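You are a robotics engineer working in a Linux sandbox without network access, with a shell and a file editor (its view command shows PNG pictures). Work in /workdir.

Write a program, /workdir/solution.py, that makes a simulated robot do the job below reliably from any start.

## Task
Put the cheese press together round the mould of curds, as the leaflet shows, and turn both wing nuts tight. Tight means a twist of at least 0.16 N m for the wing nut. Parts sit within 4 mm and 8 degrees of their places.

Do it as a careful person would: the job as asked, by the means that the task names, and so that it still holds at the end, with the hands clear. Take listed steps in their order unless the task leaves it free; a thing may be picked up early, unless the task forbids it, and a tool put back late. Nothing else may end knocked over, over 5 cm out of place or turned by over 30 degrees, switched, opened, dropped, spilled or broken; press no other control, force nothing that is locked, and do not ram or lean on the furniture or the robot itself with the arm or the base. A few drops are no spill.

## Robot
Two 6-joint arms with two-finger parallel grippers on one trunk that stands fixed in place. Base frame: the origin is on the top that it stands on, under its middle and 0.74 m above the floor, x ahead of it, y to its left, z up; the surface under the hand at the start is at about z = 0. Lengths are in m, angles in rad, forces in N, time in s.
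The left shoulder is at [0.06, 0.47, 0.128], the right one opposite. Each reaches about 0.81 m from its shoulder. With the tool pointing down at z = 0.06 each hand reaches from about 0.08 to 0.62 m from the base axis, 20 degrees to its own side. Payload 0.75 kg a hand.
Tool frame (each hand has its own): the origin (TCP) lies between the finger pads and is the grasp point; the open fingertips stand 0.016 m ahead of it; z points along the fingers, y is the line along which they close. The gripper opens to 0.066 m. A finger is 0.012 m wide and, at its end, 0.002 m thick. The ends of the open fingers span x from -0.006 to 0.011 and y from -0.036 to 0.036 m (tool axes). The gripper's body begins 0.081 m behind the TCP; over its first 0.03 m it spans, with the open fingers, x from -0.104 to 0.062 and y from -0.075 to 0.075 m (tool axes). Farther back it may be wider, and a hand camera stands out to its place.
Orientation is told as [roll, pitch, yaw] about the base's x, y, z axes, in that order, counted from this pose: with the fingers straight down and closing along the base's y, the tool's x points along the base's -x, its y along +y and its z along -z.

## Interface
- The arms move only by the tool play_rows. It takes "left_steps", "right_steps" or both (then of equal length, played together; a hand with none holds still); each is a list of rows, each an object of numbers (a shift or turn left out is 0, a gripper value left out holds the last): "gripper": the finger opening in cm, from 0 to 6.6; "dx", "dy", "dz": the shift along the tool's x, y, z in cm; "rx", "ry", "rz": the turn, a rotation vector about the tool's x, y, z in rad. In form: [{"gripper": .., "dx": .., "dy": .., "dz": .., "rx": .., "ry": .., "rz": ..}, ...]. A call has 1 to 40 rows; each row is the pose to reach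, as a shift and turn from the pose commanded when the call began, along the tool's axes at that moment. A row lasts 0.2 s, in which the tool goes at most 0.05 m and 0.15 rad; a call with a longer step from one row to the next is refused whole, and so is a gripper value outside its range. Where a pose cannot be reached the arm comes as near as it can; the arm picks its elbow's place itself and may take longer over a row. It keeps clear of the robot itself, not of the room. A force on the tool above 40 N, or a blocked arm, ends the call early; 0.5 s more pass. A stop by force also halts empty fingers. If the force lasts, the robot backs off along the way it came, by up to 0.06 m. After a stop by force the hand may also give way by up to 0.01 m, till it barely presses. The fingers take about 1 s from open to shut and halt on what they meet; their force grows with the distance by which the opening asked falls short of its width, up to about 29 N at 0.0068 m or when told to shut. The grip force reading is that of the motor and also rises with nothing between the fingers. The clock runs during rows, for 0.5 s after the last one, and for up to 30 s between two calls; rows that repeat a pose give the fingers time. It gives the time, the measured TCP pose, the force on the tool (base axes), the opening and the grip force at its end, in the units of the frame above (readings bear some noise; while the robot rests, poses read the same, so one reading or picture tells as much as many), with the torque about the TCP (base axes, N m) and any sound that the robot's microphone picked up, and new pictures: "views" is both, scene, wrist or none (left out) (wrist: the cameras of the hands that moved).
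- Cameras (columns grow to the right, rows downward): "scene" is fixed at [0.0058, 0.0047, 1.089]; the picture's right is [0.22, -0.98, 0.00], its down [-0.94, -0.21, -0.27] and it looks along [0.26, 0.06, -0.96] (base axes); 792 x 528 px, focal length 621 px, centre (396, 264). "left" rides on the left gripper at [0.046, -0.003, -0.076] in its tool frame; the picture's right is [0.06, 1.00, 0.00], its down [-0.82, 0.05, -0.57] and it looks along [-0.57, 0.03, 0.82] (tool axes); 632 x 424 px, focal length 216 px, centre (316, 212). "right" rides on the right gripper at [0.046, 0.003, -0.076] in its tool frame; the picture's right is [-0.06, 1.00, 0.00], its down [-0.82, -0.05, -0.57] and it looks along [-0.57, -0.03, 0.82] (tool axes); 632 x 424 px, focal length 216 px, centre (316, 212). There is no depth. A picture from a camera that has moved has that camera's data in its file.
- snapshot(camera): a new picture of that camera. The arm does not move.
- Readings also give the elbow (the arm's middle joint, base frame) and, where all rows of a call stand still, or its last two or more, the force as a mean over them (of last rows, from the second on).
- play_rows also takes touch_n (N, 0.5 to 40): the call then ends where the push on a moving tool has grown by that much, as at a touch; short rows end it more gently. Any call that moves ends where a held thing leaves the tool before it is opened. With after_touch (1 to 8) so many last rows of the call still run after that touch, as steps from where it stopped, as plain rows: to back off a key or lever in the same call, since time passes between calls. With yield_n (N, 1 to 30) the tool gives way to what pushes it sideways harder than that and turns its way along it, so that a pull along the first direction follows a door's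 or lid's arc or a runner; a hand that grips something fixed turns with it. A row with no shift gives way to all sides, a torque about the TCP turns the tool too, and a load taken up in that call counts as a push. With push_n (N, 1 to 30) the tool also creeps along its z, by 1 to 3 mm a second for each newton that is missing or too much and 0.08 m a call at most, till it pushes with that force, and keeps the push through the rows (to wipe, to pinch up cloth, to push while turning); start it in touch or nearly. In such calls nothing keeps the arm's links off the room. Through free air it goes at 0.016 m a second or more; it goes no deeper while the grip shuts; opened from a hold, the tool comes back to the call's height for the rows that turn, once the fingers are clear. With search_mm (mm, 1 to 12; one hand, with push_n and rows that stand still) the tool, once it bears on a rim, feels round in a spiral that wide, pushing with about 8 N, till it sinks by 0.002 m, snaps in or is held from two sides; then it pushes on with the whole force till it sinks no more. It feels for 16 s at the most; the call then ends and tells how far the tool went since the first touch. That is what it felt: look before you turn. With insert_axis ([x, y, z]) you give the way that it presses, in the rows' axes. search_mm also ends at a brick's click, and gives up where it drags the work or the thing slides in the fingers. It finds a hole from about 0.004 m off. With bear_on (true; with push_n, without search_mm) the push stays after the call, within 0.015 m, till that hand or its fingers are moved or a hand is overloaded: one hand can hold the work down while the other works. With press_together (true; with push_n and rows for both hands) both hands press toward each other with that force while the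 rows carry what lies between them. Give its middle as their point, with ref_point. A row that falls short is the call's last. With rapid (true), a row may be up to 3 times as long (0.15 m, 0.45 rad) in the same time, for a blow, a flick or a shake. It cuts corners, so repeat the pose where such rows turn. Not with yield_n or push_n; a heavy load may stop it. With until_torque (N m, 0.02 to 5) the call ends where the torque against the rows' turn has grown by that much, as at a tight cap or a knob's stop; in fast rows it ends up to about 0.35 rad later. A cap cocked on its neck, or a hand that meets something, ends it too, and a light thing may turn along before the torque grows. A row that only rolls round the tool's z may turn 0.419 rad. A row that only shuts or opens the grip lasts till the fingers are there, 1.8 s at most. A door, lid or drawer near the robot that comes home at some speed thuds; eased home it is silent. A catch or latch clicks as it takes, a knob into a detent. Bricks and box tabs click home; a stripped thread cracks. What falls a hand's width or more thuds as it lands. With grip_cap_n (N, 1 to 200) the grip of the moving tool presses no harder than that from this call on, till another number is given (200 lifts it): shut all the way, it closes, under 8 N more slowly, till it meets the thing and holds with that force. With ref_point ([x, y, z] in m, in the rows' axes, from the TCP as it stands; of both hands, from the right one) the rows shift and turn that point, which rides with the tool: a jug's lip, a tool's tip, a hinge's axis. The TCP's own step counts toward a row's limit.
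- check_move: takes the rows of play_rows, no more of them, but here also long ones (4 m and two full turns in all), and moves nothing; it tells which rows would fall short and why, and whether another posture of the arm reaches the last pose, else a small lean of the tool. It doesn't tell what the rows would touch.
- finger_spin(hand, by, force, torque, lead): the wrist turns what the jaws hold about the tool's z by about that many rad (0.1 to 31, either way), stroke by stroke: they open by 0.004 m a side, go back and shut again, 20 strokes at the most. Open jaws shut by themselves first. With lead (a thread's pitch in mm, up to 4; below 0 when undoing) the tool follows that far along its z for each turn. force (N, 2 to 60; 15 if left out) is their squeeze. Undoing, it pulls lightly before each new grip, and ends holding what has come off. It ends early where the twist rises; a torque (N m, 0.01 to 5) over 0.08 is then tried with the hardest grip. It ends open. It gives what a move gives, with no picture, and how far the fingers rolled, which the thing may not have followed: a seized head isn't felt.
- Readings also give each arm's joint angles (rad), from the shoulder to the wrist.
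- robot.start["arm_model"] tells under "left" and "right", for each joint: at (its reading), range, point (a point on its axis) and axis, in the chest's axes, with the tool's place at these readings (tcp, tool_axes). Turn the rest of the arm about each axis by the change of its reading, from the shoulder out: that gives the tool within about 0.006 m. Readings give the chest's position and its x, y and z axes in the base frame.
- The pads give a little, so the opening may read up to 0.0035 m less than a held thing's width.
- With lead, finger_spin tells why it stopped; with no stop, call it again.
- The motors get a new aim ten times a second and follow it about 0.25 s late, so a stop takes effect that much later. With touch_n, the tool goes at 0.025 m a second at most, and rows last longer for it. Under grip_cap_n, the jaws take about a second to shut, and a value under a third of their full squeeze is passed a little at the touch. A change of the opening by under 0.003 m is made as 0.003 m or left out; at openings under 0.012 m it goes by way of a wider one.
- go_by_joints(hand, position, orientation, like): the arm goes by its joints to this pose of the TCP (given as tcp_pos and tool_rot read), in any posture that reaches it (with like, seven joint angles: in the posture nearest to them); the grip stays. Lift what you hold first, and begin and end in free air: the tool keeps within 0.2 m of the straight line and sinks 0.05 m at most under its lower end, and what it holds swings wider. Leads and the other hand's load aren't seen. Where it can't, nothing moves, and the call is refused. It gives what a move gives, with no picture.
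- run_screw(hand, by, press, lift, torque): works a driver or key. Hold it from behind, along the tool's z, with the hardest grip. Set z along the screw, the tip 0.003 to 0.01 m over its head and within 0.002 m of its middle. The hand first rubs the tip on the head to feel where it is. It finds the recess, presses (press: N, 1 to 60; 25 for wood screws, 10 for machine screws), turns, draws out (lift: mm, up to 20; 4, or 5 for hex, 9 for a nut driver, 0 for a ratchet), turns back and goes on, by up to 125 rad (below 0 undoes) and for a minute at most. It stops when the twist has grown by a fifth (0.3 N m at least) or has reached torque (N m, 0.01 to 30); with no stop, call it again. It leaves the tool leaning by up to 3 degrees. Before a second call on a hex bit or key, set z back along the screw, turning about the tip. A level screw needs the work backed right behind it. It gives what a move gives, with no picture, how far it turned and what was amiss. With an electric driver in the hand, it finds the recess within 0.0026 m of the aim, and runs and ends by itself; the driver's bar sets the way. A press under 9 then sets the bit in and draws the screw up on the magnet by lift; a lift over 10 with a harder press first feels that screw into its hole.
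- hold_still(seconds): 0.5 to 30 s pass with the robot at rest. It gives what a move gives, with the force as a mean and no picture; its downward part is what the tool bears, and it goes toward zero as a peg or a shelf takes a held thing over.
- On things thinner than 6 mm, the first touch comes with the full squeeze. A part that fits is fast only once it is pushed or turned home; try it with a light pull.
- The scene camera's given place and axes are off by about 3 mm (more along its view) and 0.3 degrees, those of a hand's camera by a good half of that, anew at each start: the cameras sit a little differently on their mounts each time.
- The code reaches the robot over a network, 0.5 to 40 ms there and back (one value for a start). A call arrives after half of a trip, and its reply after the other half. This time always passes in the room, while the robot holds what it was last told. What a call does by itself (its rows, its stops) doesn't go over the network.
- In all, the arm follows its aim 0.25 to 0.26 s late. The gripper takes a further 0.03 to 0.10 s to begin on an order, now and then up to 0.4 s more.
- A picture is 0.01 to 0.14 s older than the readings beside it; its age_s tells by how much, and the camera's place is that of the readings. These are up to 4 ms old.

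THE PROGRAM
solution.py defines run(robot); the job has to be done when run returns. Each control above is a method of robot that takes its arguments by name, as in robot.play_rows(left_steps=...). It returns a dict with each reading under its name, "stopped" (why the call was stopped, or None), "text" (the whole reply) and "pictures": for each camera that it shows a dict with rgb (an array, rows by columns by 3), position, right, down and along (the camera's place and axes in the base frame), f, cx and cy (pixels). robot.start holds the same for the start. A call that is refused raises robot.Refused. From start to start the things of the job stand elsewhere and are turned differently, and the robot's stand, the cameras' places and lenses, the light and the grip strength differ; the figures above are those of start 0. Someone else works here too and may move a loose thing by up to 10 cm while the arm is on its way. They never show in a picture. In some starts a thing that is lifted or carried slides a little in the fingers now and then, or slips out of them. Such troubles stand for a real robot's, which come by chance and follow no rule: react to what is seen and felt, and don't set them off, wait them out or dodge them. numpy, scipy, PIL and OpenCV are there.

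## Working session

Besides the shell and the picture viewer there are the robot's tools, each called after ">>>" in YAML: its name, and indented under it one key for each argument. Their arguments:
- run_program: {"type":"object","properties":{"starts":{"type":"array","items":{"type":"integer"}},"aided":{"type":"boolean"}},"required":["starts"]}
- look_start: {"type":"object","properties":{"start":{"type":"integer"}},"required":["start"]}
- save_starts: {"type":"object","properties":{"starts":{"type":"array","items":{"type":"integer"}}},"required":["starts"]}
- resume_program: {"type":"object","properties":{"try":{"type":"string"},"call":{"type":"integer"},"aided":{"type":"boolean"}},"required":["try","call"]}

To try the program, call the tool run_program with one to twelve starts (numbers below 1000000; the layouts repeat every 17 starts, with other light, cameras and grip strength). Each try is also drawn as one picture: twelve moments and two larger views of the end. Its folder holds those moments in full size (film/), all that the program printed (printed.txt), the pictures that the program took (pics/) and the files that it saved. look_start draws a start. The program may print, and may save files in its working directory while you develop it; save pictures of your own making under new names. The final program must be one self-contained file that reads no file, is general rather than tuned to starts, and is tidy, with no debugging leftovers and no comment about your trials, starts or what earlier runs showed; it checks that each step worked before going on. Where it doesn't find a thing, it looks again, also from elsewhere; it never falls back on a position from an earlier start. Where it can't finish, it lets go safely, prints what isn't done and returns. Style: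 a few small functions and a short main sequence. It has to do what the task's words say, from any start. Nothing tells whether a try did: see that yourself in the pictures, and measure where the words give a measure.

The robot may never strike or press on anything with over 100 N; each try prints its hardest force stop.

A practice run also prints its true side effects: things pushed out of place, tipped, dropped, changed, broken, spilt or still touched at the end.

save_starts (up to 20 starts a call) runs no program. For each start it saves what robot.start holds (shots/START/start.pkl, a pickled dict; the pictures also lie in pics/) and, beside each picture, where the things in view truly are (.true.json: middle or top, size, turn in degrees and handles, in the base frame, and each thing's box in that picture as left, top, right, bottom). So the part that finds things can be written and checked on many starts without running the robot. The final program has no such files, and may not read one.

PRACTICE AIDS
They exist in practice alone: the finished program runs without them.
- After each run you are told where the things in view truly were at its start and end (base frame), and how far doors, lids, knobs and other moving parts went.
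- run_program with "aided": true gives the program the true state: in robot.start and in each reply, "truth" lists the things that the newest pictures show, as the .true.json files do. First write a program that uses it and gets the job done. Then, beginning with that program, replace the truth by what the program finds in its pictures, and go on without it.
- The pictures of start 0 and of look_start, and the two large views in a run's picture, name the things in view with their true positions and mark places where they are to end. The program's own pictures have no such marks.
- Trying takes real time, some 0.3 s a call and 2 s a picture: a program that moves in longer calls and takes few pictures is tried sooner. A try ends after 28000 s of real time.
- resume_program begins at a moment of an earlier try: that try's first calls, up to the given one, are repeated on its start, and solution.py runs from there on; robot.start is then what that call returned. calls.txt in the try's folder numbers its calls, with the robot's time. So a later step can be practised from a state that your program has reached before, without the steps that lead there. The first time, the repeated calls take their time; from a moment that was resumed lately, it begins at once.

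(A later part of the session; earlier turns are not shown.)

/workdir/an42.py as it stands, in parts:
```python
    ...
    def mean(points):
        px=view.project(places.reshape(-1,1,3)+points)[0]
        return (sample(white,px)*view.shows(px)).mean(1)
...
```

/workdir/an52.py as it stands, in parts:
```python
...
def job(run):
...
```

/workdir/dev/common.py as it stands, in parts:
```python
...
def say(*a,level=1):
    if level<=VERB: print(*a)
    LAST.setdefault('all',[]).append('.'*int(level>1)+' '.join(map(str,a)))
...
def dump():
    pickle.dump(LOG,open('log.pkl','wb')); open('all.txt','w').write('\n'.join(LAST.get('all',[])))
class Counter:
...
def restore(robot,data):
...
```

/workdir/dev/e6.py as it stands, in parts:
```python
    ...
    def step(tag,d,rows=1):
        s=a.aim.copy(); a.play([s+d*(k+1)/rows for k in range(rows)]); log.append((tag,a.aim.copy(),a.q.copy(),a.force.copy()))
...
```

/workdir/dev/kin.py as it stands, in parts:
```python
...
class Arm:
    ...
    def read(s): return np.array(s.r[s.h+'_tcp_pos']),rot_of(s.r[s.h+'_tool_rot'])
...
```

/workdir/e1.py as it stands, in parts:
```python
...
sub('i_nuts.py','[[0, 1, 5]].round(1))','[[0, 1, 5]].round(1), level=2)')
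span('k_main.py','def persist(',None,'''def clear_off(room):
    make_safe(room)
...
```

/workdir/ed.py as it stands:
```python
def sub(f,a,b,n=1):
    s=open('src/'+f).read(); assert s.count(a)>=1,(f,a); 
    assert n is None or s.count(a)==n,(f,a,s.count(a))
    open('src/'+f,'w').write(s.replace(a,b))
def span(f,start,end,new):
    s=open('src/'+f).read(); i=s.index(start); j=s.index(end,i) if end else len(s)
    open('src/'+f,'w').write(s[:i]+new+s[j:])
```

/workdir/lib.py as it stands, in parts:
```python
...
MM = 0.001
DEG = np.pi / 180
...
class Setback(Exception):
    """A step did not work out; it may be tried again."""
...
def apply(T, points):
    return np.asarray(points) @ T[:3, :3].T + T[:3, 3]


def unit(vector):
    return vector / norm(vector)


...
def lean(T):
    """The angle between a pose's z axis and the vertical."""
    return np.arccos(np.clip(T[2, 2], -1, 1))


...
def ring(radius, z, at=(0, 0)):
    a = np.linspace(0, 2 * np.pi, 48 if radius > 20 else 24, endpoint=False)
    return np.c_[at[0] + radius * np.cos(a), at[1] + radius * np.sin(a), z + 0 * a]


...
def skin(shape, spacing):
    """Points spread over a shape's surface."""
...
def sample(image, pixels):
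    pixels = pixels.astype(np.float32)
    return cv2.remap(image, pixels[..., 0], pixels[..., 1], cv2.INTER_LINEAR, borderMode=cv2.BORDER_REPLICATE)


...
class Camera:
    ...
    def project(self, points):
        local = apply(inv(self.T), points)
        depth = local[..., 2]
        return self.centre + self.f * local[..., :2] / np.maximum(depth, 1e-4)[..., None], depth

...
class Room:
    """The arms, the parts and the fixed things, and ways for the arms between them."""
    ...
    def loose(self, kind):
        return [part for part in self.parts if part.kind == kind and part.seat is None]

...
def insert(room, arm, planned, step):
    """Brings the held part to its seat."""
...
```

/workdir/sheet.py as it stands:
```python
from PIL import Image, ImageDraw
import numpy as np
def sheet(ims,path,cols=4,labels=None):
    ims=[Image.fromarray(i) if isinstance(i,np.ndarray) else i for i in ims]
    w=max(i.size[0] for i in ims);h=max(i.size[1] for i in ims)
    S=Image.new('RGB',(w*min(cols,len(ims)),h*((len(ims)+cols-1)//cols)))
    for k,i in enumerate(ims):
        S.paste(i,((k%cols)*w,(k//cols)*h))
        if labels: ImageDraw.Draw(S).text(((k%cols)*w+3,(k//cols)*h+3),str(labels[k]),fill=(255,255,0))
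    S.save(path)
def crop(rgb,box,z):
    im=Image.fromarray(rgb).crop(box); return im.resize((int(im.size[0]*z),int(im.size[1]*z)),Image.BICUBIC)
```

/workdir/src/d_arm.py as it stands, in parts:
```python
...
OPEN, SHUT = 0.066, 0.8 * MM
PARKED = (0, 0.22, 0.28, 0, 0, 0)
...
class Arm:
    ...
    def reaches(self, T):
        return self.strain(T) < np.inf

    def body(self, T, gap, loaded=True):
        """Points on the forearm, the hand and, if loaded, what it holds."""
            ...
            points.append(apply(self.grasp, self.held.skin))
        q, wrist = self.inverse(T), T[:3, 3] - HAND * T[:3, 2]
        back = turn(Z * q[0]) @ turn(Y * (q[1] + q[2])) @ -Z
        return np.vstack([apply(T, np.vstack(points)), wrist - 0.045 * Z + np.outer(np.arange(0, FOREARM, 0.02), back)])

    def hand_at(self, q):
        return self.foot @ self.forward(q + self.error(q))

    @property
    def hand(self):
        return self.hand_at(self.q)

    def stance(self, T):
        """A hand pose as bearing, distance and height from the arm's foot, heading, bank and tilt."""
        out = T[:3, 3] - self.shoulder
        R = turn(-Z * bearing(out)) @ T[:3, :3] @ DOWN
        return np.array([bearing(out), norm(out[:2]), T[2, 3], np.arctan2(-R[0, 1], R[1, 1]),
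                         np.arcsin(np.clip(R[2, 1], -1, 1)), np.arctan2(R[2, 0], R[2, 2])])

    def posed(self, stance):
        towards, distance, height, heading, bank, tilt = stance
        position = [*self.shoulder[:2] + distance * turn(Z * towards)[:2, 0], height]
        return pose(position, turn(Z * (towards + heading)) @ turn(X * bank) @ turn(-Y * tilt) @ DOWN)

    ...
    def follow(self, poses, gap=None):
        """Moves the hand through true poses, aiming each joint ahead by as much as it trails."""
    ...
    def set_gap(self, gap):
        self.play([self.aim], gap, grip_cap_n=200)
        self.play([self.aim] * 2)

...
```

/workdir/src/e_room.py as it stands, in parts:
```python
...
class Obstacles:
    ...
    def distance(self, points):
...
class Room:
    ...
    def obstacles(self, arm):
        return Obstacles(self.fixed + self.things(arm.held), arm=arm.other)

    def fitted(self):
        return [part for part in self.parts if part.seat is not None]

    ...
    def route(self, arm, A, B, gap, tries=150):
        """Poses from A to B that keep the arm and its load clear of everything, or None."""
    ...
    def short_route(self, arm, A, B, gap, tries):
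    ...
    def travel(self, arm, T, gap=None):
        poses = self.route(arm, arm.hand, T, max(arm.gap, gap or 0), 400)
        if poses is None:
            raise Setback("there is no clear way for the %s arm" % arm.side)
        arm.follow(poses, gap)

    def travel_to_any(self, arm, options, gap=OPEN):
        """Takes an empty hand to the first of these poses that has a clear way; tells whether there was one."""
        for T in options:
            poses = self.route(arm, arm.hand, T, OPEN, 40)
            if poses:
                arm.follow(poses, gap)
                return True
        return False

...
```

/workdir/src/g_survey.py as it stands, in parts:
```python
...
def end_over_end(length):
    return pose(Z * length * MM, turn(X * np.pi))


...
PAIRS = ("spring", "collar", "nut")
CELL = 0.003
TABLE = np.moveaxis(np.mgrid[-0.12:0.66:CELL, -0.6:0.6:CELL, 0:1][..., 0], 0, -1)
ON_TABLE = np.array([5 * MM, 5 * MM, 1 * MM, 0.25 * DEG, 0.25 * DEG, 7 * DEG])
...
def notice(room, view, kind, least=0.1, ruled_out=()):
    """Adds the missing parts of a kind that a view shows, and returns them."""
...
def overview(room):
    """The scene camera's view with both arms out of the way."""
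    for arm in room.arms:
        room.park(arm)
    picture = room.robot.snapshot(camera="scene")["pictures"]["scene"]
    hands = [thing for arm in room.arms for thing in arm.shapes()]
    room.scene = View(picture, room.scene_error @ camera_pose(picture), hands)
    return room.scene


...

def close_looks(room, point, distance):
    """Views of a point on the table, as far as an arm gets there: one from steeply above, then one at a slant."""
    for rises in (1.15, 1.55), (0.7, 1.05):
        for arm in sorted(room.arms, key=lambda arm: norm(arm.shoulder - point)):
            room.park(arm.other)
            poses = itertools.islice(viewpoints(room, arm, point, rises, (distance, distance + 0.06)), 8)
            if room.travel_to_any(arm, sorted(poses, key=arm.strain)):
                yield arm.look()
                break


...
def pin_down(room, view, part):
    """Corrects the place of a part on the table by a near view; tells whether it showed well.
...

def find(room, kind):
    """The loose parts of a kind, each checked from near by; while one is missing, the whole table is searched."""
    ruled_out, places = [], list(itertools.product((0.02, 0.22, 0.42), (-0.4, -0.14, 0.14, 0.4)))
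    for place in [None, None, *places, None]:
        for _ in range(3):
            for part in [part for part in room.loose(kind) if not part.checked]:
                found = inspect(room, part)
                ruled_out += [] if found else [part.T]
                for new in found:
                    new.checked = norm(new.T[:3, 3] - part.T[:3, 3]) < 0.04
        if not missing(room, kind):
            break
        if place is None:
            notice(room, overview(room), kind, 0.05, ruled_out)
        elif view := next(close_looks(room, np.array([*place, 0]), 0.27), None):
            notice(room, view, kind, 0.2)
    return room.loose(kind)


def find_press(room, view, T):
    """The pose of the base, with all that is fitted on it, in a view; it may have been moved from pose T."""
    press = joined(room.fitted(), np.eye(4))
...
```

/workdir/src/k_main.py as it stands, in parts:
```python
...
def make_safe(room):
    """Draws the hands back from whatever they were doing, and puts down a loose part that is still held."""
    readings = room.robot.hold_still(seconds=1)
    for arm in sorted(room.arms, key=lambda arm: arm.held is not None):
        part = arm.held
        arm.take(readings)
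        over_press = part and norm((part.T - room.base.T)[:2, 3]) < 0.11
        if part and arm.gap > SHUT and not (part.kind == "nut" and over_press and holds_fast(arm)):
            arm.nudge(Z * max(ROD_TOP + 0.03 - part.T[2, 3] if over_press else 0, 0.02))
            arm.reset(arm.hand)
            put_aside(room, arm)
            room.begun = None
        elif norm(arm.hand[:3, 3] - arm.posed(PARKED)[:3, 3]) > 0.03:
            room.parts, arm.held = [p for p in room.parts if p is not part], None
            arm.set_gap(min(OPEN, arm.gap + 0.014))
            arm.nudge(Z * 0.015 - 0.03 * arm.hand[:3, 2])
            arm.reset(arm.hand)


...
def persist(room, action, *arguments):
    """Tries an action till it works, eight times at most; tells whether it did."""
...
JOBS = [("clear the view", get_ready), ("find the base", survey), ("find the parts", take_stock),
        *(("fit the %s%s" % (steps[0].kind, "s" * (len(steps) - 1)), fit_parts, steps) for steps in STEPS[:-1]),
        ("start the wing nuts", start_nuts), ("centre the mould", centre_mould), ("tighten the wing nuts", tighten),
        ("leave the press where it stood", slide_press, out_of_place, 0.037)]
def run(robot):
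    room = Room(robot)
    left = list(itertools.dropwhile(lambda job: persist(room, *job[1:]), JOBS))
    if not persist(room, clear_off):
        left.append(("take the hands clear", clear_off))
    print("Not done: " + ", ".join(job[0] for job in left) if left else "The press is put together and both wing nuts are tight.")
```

View /workdir/v/a.png

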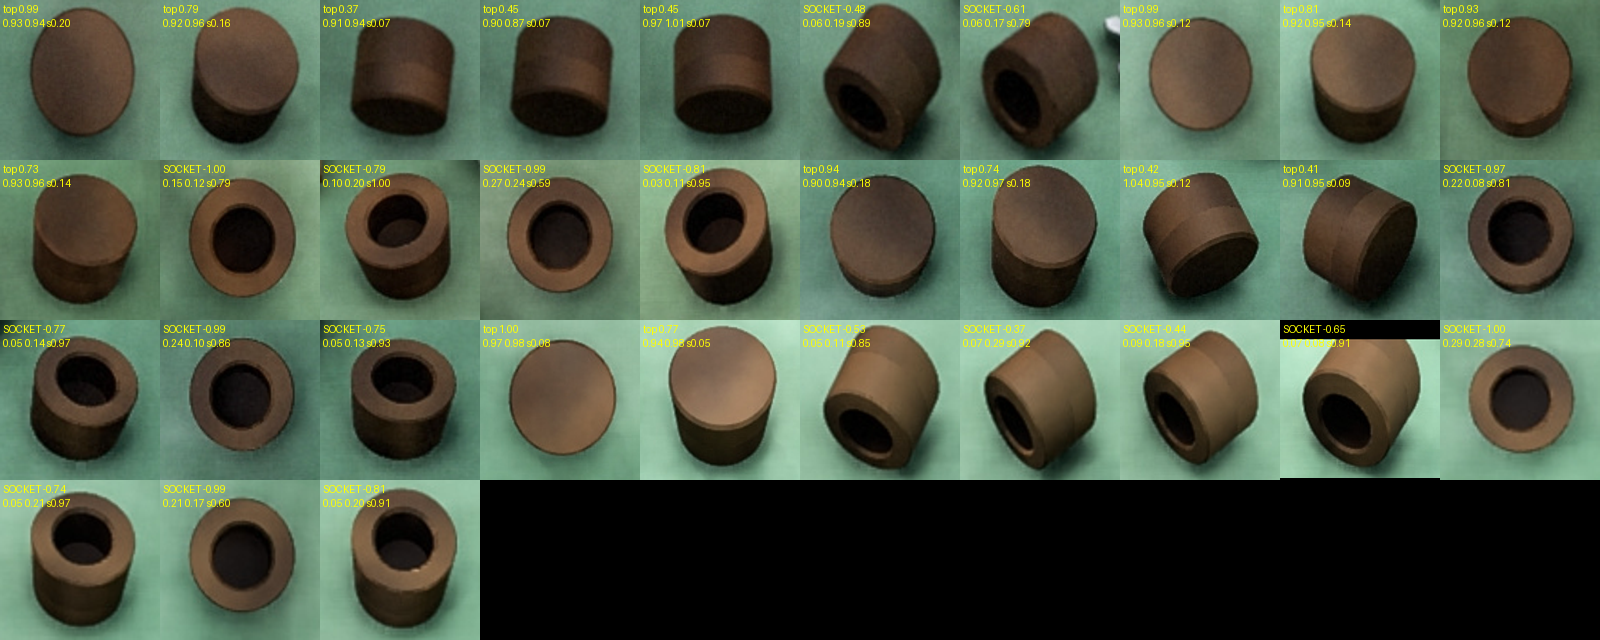

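```bash
cd /workdir && python - <<'P'
import sys; sys.path.insert(0,'/workdir')
from ed import *
sub('g_survey.py','''def close_looks(room, point, distance):
    """Views of a point on the table, as far as an arm gets there: one from steeply above, then one at a slant."""
    for rises in (1.15, 1.55), (0.7, 1.05):
''','''def close_looks(room, point, distance, elevations=(STEEP, SLANTED)):
    """Views of a point on the table, as far as an arm gets there, one from each range of elevations."""
    for rises in elevations:
''')
sub('g_survey.py','''CELL = 0.003
''','''STEEP, SLANTED = (1.15, 1.55), (0.7, 1.05)
CELL = 0.003
''')
sub('g_survey.py','''def find(room, kind):''','''def is_reversed(view, part):
    """Whether a view shows the block's socket or the gauge's blank end where the top should be; None if it does not tell."""
    def light(points):
        return sample(view.light, view.project(apply(part.T, points * MM))[0][None])

    eye = unit(apply(inv(part.T), view.T[:3, 3]) - part.skin.mean(0))
    if part.kind == "block" and abs(eye[2]) > 0.42:
        middle, rim = (np.median(light(ring(radius, 34 * (eye[2] > 0)))) for radius in (8, 18))
        return (middle < 0.55 * rim) == (eye[2] > 0)
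    if part.kind == "gauge" and abs(eye[1]) > 0.5:
        patch = np.array(list(itertools.product(range(-8, 9), [4.1 * np.sign(eye[1])], range(-6, 7))))
        return np.std(light(patch + 11 * Z)) > np.std(light(patch + 57 * Z))
    return None


def tell_ends(room, part):
    """Finds which end is the top of a part that may have turned over."""
    for view in close_looks(room, apply(part.T, part.skin.mean(0)), 0.16, [SLANTED] * 8):
        if pin_down(room, view, part) and (reverse := is_reversed(view, part)) is not None:
            part.T = part.T @ end_over_end(np.ptp(part.skin[:, 2]) / MM) if reverse else part.T
            say("   ends", reverse, part.T[:3, 2])
            return
    raise Setback("it does not show which way up the %s lies" % part.kind)


def find(room, kind):''')
sub('g_survey.py','''            notice(room, view, kind, 0.2)
    return room.loose(kind)
''','''            notice(room, view, kind, 0.2)
    for part in room.loose(kind):
        if kind == room.handled == "block" or (kind == "gauge" and lean(part.T) > 45 * DEG):
            tell_ends(room, part)
    return room.loose(kind)
''')
sub('k_main.py','''    room = Room(robot)
    left = list(itertools.dropwhile(lambda job: persist(room, *job[1:]), JOBS))
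''','''    room, left = Room(robot), JOBS.copy()
    while left and persist(room, *left[0][1:]):
        left.pop(0)
''')
P
cat > when.py <<'P'
"""Maps setbacks (hold_still calls) of a clean run to the pictures round them."""
import sys,glob,json,os
def around(run,before=3,after=1):
    calls=[l.split() for l in open(f'runs/{run}/calls.txt')]
    pics=sorted(glob.glob(f'runs/{run}/pics/*.png'),key=lambda f:int(os.path.basename(f).split('_')[0]))[3:]
    n=0
    for c in calls:
        if c[3]=='snapshot': n+=1
        if c[3]=='hold_still': yield int(c[0]),pics[n-before:n+after]
if __name__=='__main__':
    for r in sys.argv[1:]:
        L=open(f'runs/{r}/calls.txt').read().splitlines()
        for c,p in around(r): print(r,c,[os.path.basename(f)[:-4] for f in p],' '.join(l.split()[1]+l.split()[3][0] for l in L[c-6:c+5]))
P
python when.py 048_start51 048_start54 048_start57 048_start52
```

```text
048_start51 268 ['298_right', '302_right', '304_right', '312_scene'] 610.4c 615.6p 615.6s 616.5p 616.6s 618.3h 619.2p 620.2p 621.9p 622.7g 627.9p
048_start51 283 ['314_right', '318_right', '320_right', '328_scene'] 643.2c 649.2p 649.2s 650.1p 650.1s 651.8h 652.8p 653.7p 655.5p 656.3g 662.2p
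048_start51 1075 ['1124_left', '1127_right', '1128_right', '1186_scene'] 2141.6s 2151.9p 2155.7p 2155.8s 2167.2s 2180.8h 2181.5p 2182.5p 2184.0p 2184.8g 2185.6p
048_start51 1085 ['1124_left', '1127_right', '1128_right', '1186_scene'] 2185.6p 2186.3p 2187.0p 2188.2p 2189.0g 2200.7h 2201.5p 2202.4p 2204.1p 2204.9g 2205.6p
048_start51 1095 ['1124_left', '1127_right', '1128_right', '1186_scene'] 2205.6p 2206.4p 2207.1p 2208.3p 2209.0g 2221.4h 2222.1p 2223.1p 2224.6p 2225.4g 2226.2p
048_start51 1105 ['1124_left', '1127_right', '1128_right', '1186_scene'] 2226.2p 2226.9p 2227.7p 2228.8p 2229.6g 2242.1h 2242.8p 2243.8p 2245.3p 2246.1g 2246.9p
048_start51 1973 ['1997_scene', '2013_scene', '2029_scene'] 3337.9p 3338.8p 3340.2p 3348.6p 3348.7s 3350.5h
048_start54 833 ['862_left', '883_right', '885_left', '898_scene'] 1728.2p 1729.5p 1730.1s 1733.6p 1733.6s 1744.7h 1745.5p 1746.4p 1747.9p 1748.7g 1749.6p
048_start54 1882 ['1910_left', '1924_scene', '1938_scene'] 3191.9p 3192.9p 3194.2p 3200.4p 3200.4s 3202.2h
048_start57 949 ['917_left', '924_right', '929_right', '1027_scene'] 1632.4p 1633.1p 1633.8p 1634.5p 1635.9p 1637.4h 1638.1p 1639.0p 1640.5p 1641.2g 1642.7p
048_start57 1363 ['1415_right', '1418_left', '1422_right', '1429_scene'] 2379.5s 2393.7p 2393.9c 2401.9p 2401.9s 2403.6h 2404.5p 2405.4p 2407.2p 2407.9g 2415.7p
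048_start57 1394 ['1435_right', '1439_right', '1441_right', '1460_scene'] 2474.4p 2475.2p 2475.9p 2477.0p 2477.9p 2479.4h 2480.3p 2481.2p 2482.9p 2483.7g 2491.2p
048_start57 1428 ['1466_right', '1470_right', '1472_right', '1494_scene'] 2552.1p 2552.8p 2553.5p 2554.8p 2555.7p 2557.2h 2558.2p 2559.1p 2560.8p 2561.5g 2568.1p
048_start57 2341 ['2374_right', '2389_scene', '2402_scene'] 3722.9p 3723.8p 3725.2p 3731.5p 3731.5s 3733.4h
048_start52 162 ['195_right', '196_left', '197_right', '211_scene'] 451.9p 452.8p 452.9s 454.4s 455.9s 458.1h 458.9p 459.8p 461.6p 462.3g 463.1p
048_start52 1835 ['1863_right', '1881_scene', '1896_scene'] 3184.2p 3185.1p 3186.5p 3192.2p 3192.3s 3194.1h
```

```bash
cd /workdir && python - <<'P'
from sheet import *
import json
N=['048_start51/pics/1127_right','048_start51/pics/1128_right','048_start54/pics/883_right','048_start54/pics/885_left','048_start52/pics/195_right','048_start52/pics/196_left','048_start57/pics/917_left','048_start57/pics/924_right','048_start57/pics/929_right']
for n in N[:4]: print(n,open(f'runs/{n}.json').read().replace('\n','').replace(' ','')[:260])
sheet([Image.open(f'runs/{n}.png') for n in N],'v/a.png',3,N)
P
```

```text
048_start51/pics/1127_right {"position":[0.2087,-0.0026,0.2717],"right":[0.8617,-0.2729,-0.4278],"down":[-0.4684,-0.7517,-0.4642],"along":[-0.1949,0.6005,-0.7756],"f":216.4,"cx":316.0,"cy":212.0,"age_s":0.1}
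048_start51/pics/1128_right {"position":[0.2087,-0.0026,0.2717],"right":[0.8615,-0.2731,-0.4282],"down":[-0.4688,-0.7515,-0.4641],"along":[-0.1951,0.6005,-0.7755],"f":216.4,"cx":316.0,"cy":212.0,"age_s":0.102}
048_start54/pics/883_right {"position":[0.2027,-0.0297,0.2926],"right":[-0.9525,0.3047,-0.0066],"down":[0.1615,0.5229,0.837],"along":[0.2584,0.7961,-0.5472],"f":216.4,"cx":316.0,"cy":212.0,"age_s":0.095}
048_start54/pics/885_left {"position":[0.1075,0.1154,0.1974],"right":[-0.6077,-0.7279,-0.3176],"down":[-0.3327,0.5966,-0.7303],"along":[0.7211,-0.3381,-0.6048],"f":216.4,"cx":316.0,"cy":212.0,"age_s":0.111}
```

View /workdir/v/a.png

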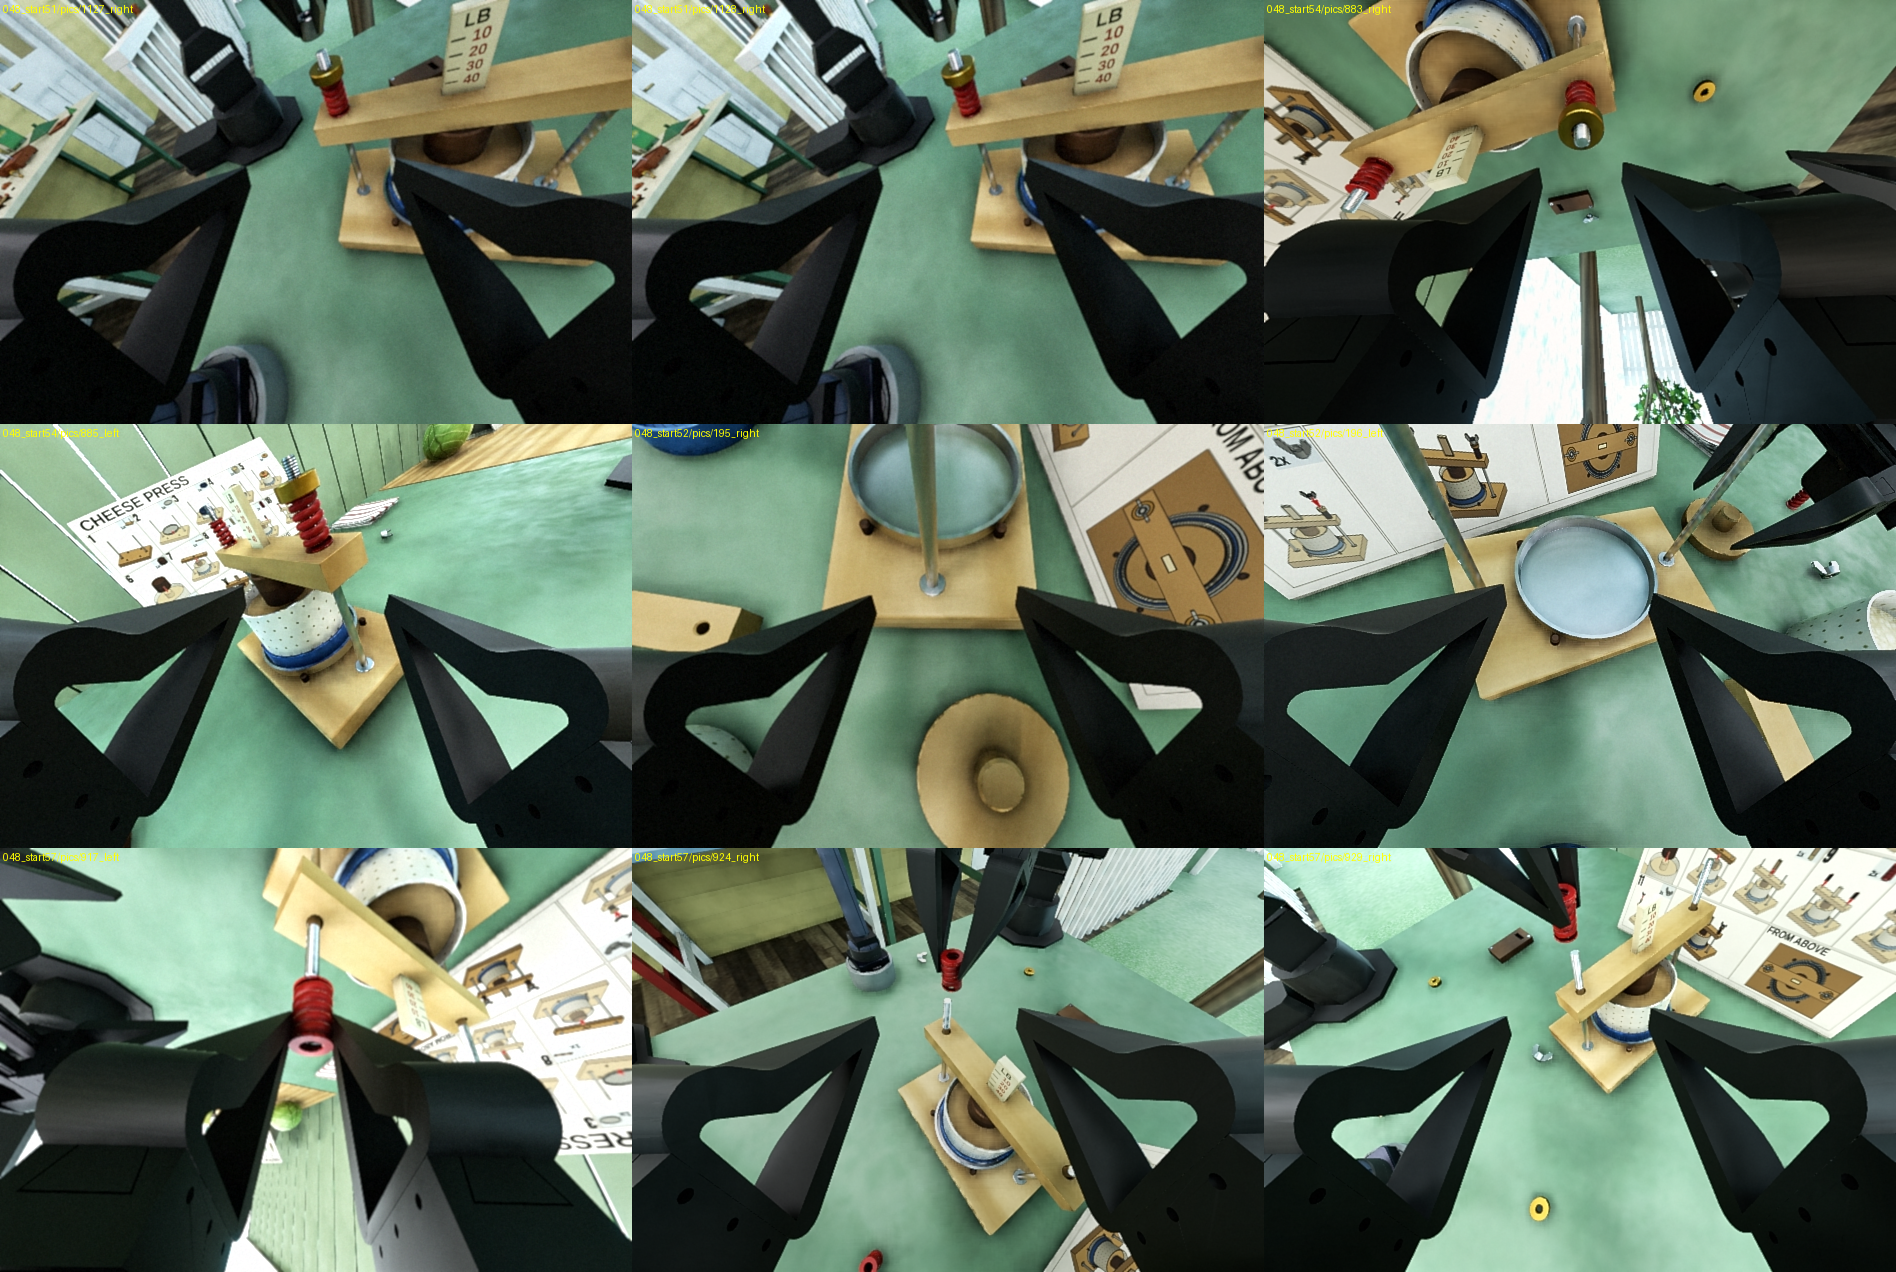

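```bash
cd /workdir && grep -n -B1 "park(" src/*.py | cut -c1-130; python - <<'P'
import sys; sys.path.insert(0,'/workdir')
from ed import *
span('e_room.py','    def travel_to_any',None,'''    def can_leave(self, arm, T):
        return bool(self.short_route(arm, T, arm.posed(PARKED), OPEN, 40))

    def travel_to_any(self, arm, options, gap=OPEN):
        """Takes an empty hand to the first of these poses with a clear way there and back; tells whether there was one."""
        for T in options:
            if self.can_leave(arm, T) and (poses := self.route(arm, arm.hand, T, OPEN, 40)):
                arm.follow(poses, gap)
                return True
        return False

    def park(self, *arms):
        """Takes arms out of the way; one that is blocked goes last."""
        away = [arm for arm in arms if not arm.parked]
        for arm in sorted(away, key=lambda arm: len(away) > 1 and not self.can_leave(arm, arm.hand)):
            self.travel(arm, arm.posed(PARKED), OPEN)
''')
sub('d_arm.py','''    def stance(self, T):''','''    @property
    def parked(self):
        return norm((self.hand - self.posed(PARKED))[:3, 3]) < 0.03

    def stance(self, T):''')
sub('k_main.py','elif norm(arm.hand[:3, 3] - arm.posed(PARKED)[:3, 3]) > 0.03:','elif not arm.parked:')
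sub('k_main.py','''    for arm in room.arms:
        room.park(arm)
''','''    room.park(*room.arms)
''',2)
sub('g_survey.py','''    for arm in room.arms:
        room.park(arm)
''','''    room.park(*room.arms)
''')
P
cat > dev/e12.py <<'P'
def run(robot):
    robot=Counter(robot); LAST['limit']=12
    try:
        if 'STATE' in globals():
            robot.n=CALL0; room=restore(robot,STATE); left=JOBS[3:]
            if any(p.kind=='nut' for p in room.fitted()): left=JOBS[-4:]
        else: room=LAST['room']=Room(robot); left=JOBS.copy()
        while left and persist(room,*left[0][1:]):
            if left.pop(0)[0]==LAST.get('until'): left=[]
        persist(room,clear_off)
        print('NOT DONE' if left else 'done',*[j[0] for j in left[:1]])
    except SystemError as e: print('GAVE UP',e)
    finally: dump()
P
cat > dev/drops.py <<'P'
_put_in=put_in
PLAIN=np.array([(0.403,0.064),(0.312,0.038),(0.405,-0.042),(0.311,-0.083)])
def put_in(room,carry,step):
    n=LAST.setdefault('drop'+step.kind,0)
    if step.kind in('block','gauge') and n<1+(step.kind=='block') and norm(PLAIN-room.home[:2,3],axis=1).min()>.012:
        LAST['until']='fit the gauge'; LAST['drop'+step.kind]+=1; arm=carry.arm; rnd=np.random.default_rng(room.robot.n); ob=room.obstacles(arm)
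        for _ in range(300):
            s=arm.stance(arm.hand); s[:3]+=rnd.uniform([-.15,-.06,.0],[.15,.06,.07]); s[5]+=rnd.uniform(.7,1.5)*rnd.choice([1,-1])*(1 if step.kind=='block' else .2); T=arm.posed(s)
            if arm.reaches(T) and ob.distance(arm.body(T,OPEN))>.02 and room.route(arm,arm.hand,T,OPEN,20): room.travel(arm,T); break
        arm.set_gap(OPEN); arm.set_gap(0.0); raise Setback('TEST DROP of the '+step.kind)
    _put_in(room,carry,step)
P
./build.sh dev/common.py dev/drops.py dev/e12.py; python t2.py all 2 5
```

```text
src/e_room.py-147-
src/e_room.py:148:    def park(self, arm):
--
src/f_calibrate.py-64-            raise Setback("the %s arm could not be calibrated" % arm.side)
src/f_calibrate.py:65:        room.park(arm)
--
src/g_survey.py-144-    for arm in room.arms:
src/g_survey.py:145:        room.park(arm)
--
src/g_survey.py-166-        for arm in sorted(room.arms, key=lambda arm: norm(arm.shoulder - point)):
src/g_survey.py:167:            room.park(arm.other)
--
src/h_handle.py-243-    part = arm.held
src/h_handle.py:244:    room.park(arm.other)
--
src/h_handle.py-420-            if part.kind == "nut":
src/h_handle.py:421:                room.park(arm.other)
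--
src/h_handle.py-455-    for carry in carries(starts, ends)[:6]:
src/h_handle.py:456:        room.park(carry.arm.other)
--
src/j_drag.py-108-        on_mould = inv(mould.T) @ found[arm, grip][1]
src/j_drag.py:109:        room.park(arm.other)
--
src/k_main.py-33-    for arm in room.arms:
src/k_main.py:34:        room.park(arm)
--
src/k_main.py-107-    for arm in room.arms:
src/k_main.py:108:        room.park(arm)
2 tra:l12>12/2 dis:r12>12/3 mou:r0>0/2 fol:r0>0/3 blo:r12>12/3 bar:r12>12/5 gau:l32>32/3 spr:r12>12/2 spr:l22>22/3 col:r0>0/2 col:l22>22/3 DRAG l 0.053>-0.002 6cm nut:l18>18/17RELAY nut:l50>-40/9RELAY nut:l-0>0/3 nut:r18>18/16RELAY nut:r50>-40/9RELAY nut:r-0>0/2 DRAG r 0.060>0.004 6cm | 71s
5 tra:l0>0/2 dis:l0>0/2 mou:r12>12/2 fol:l12>12/3 blo:r12>12/3 bar:l12>12/4 gau:l22>22/2 spr:l12>12/2 spr:r12>12/2 col:l12>12/2 col:r12>12/2 nut:l50>-40/9RELAY nut:l-0>0/2 nut:r50>-40/9RELAY nut:r-0>0/2 | 31s
```

```bash
cd /workdir && ls && wc -l src/* solution.py && cat build.sh && cat dev/drops.py && cat dev/e12.py && cat final.py
```

```text
an1.py
an10.py
an11.py
an12.py
an13.py
an14.py
an15.py
an16.py
an17.py
an18.py
an19.py
an2.py
an20.py
an21.py
an22.py
an3.py
an30.py
an31.py
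an32.py
an33.pkl
an33.py
an34.py
an35.py
an36.py
an37.py
an38.py
an39.py
an4.py
an40.py
an41.py
an42.py
an43.py
an44.py
an45.py
an46.py
an47.py
an48.py
an49.py
an5.py
an50.py
an51.py
an52.py
an53.py
an54.py
an55.py
an56.py
an57.py
an6.py
an7.py
an8.py
an9.py
bound.pkl
build.sh
cent.pkl
clean_048.py
dbg.py
dev
e1.py
ed.py
final.py
fit11.pkl
fit16.pkl
fit3.pkl
fit4.pkl
fit5.pkl
lay.py
lg.sh
lib.py
mk.sh
pecks.py
pics
pics.py
runs
sheet.py
shots
show.py
solution.py
src
src_033
src_034
src_037
src_038
src_043
src_048
stack.py
start0
t1.py
t2.py
t20.py
t21.py
t22.py
t23.py
t24.py
t25.py
t26.py
t27.py
t28.py
t29.py
t3.py
t30.py
t31.py
t32.py
t33.py
t34.py
t35.py
t36.py
t37.py
t38.py
t39.py
t4.py
t40.py
t5.py
v
when.py
    91 src/a_geo.py
   105 src/b_shapes.py
   251 src/c_sight.py
   308 src/d_arm.py
   154 src/e_room.py
    67 src/f_calibrate.py
   313 src/g_survey.py
   480 src/h_handle.py
    77 src/i_nuts.py
   133 src/j_drag.py
   136 src/k_main.py
  2229 solution.py
  4344 total
#!/bin/bash
# usage: build.sh [dev files...]
cat src/*.py > lib.py
cat lib.py "$@" > solution.py
_put_in=put_in
PLAIN=np.array([(0.403,0.064),(0.312,0.038),(0.405,-0.042),(0.311,-0.083)])
def put_in(room,carry,step):
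    n=LAST.setdefault('drop'+step.kind,0)
    if step.kind in('block','gauge') and n<1+(step.kind=='block') and norm(PLAIN-room.home[:2,3],axis=1).min()>.012:
        LAST['until']='fit the gauge'; LAST['drop'+step.kind]+=1; arm=carry.arm; rnd=np.random.default_rng(room.robot.n); ob=room.obstacles(arm)
        for _ in range(300):
            s=arm.stance(arm.hand); s[:3]+=rnd.uniform([-.15,-.06,.0],[.15,.06,.07]); s[5]+=rnd.uniform(.7,1.5)*rnd.choice([1,-1])*(1 if step.kind=='block' else .2); T=arm.posed(s)
            if arm.reaches(T) and ob.distance(arm.body(T,OPEN))>.02 and room.route(arm,arm.hand,T,OPEN,20): room.travel(arm,T); break
        arm.set_gap(OPEN); arm.set_gap(0.0); raise Setback('TEST DROP of the '+step.kind)
    _put_in(room,carry,step)
def run(robot):
    robot=Counter(robot); LAST['limit']=12
    try:
        if 'STATE' in globals():
            robot.n=CALL0; room=restore(robot,STATE); left=JOBS[3:]
            if any(p.kind=='nut' for p in room.fitted()): left=JOBS[-4:]
        else: room=LAST['room']=Room(robot); left=JOBS.copy()
        while left and persist(room,*left[0][1:]):
            if left.pop(0)[0]==LAST.get('until'): left=[]
        persist(room,clear_off)
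        print('NOT DONE' if left else 'done',*[j[0] for j in left[:1]])
    except SystemError as e: print('GAVE UP',e)
    finally: dump()
"""Builds solution.py from src/ without the development hooks."""
import glob,re
s=''.join(open(f).read().strip('\n')+'\n\n\n' for f in sorted(glob.glob('src/*.py'))).rstrip('\n')+'\n'
s=re.sub(r'^ +(say|note|note_all|note_seen|note_plan|note_setback|report|checkpoint)\(.*\n','',s,flags=re.M)
assert not re.search(r'\b(say|note\w*|report|checkpoint|mm|true_rel)\(|LAST|truth',s)
open('solution.py','w').write(s)
compile(s,'solution.py','exec'); print(len(s.splitlines()),'lines')
```

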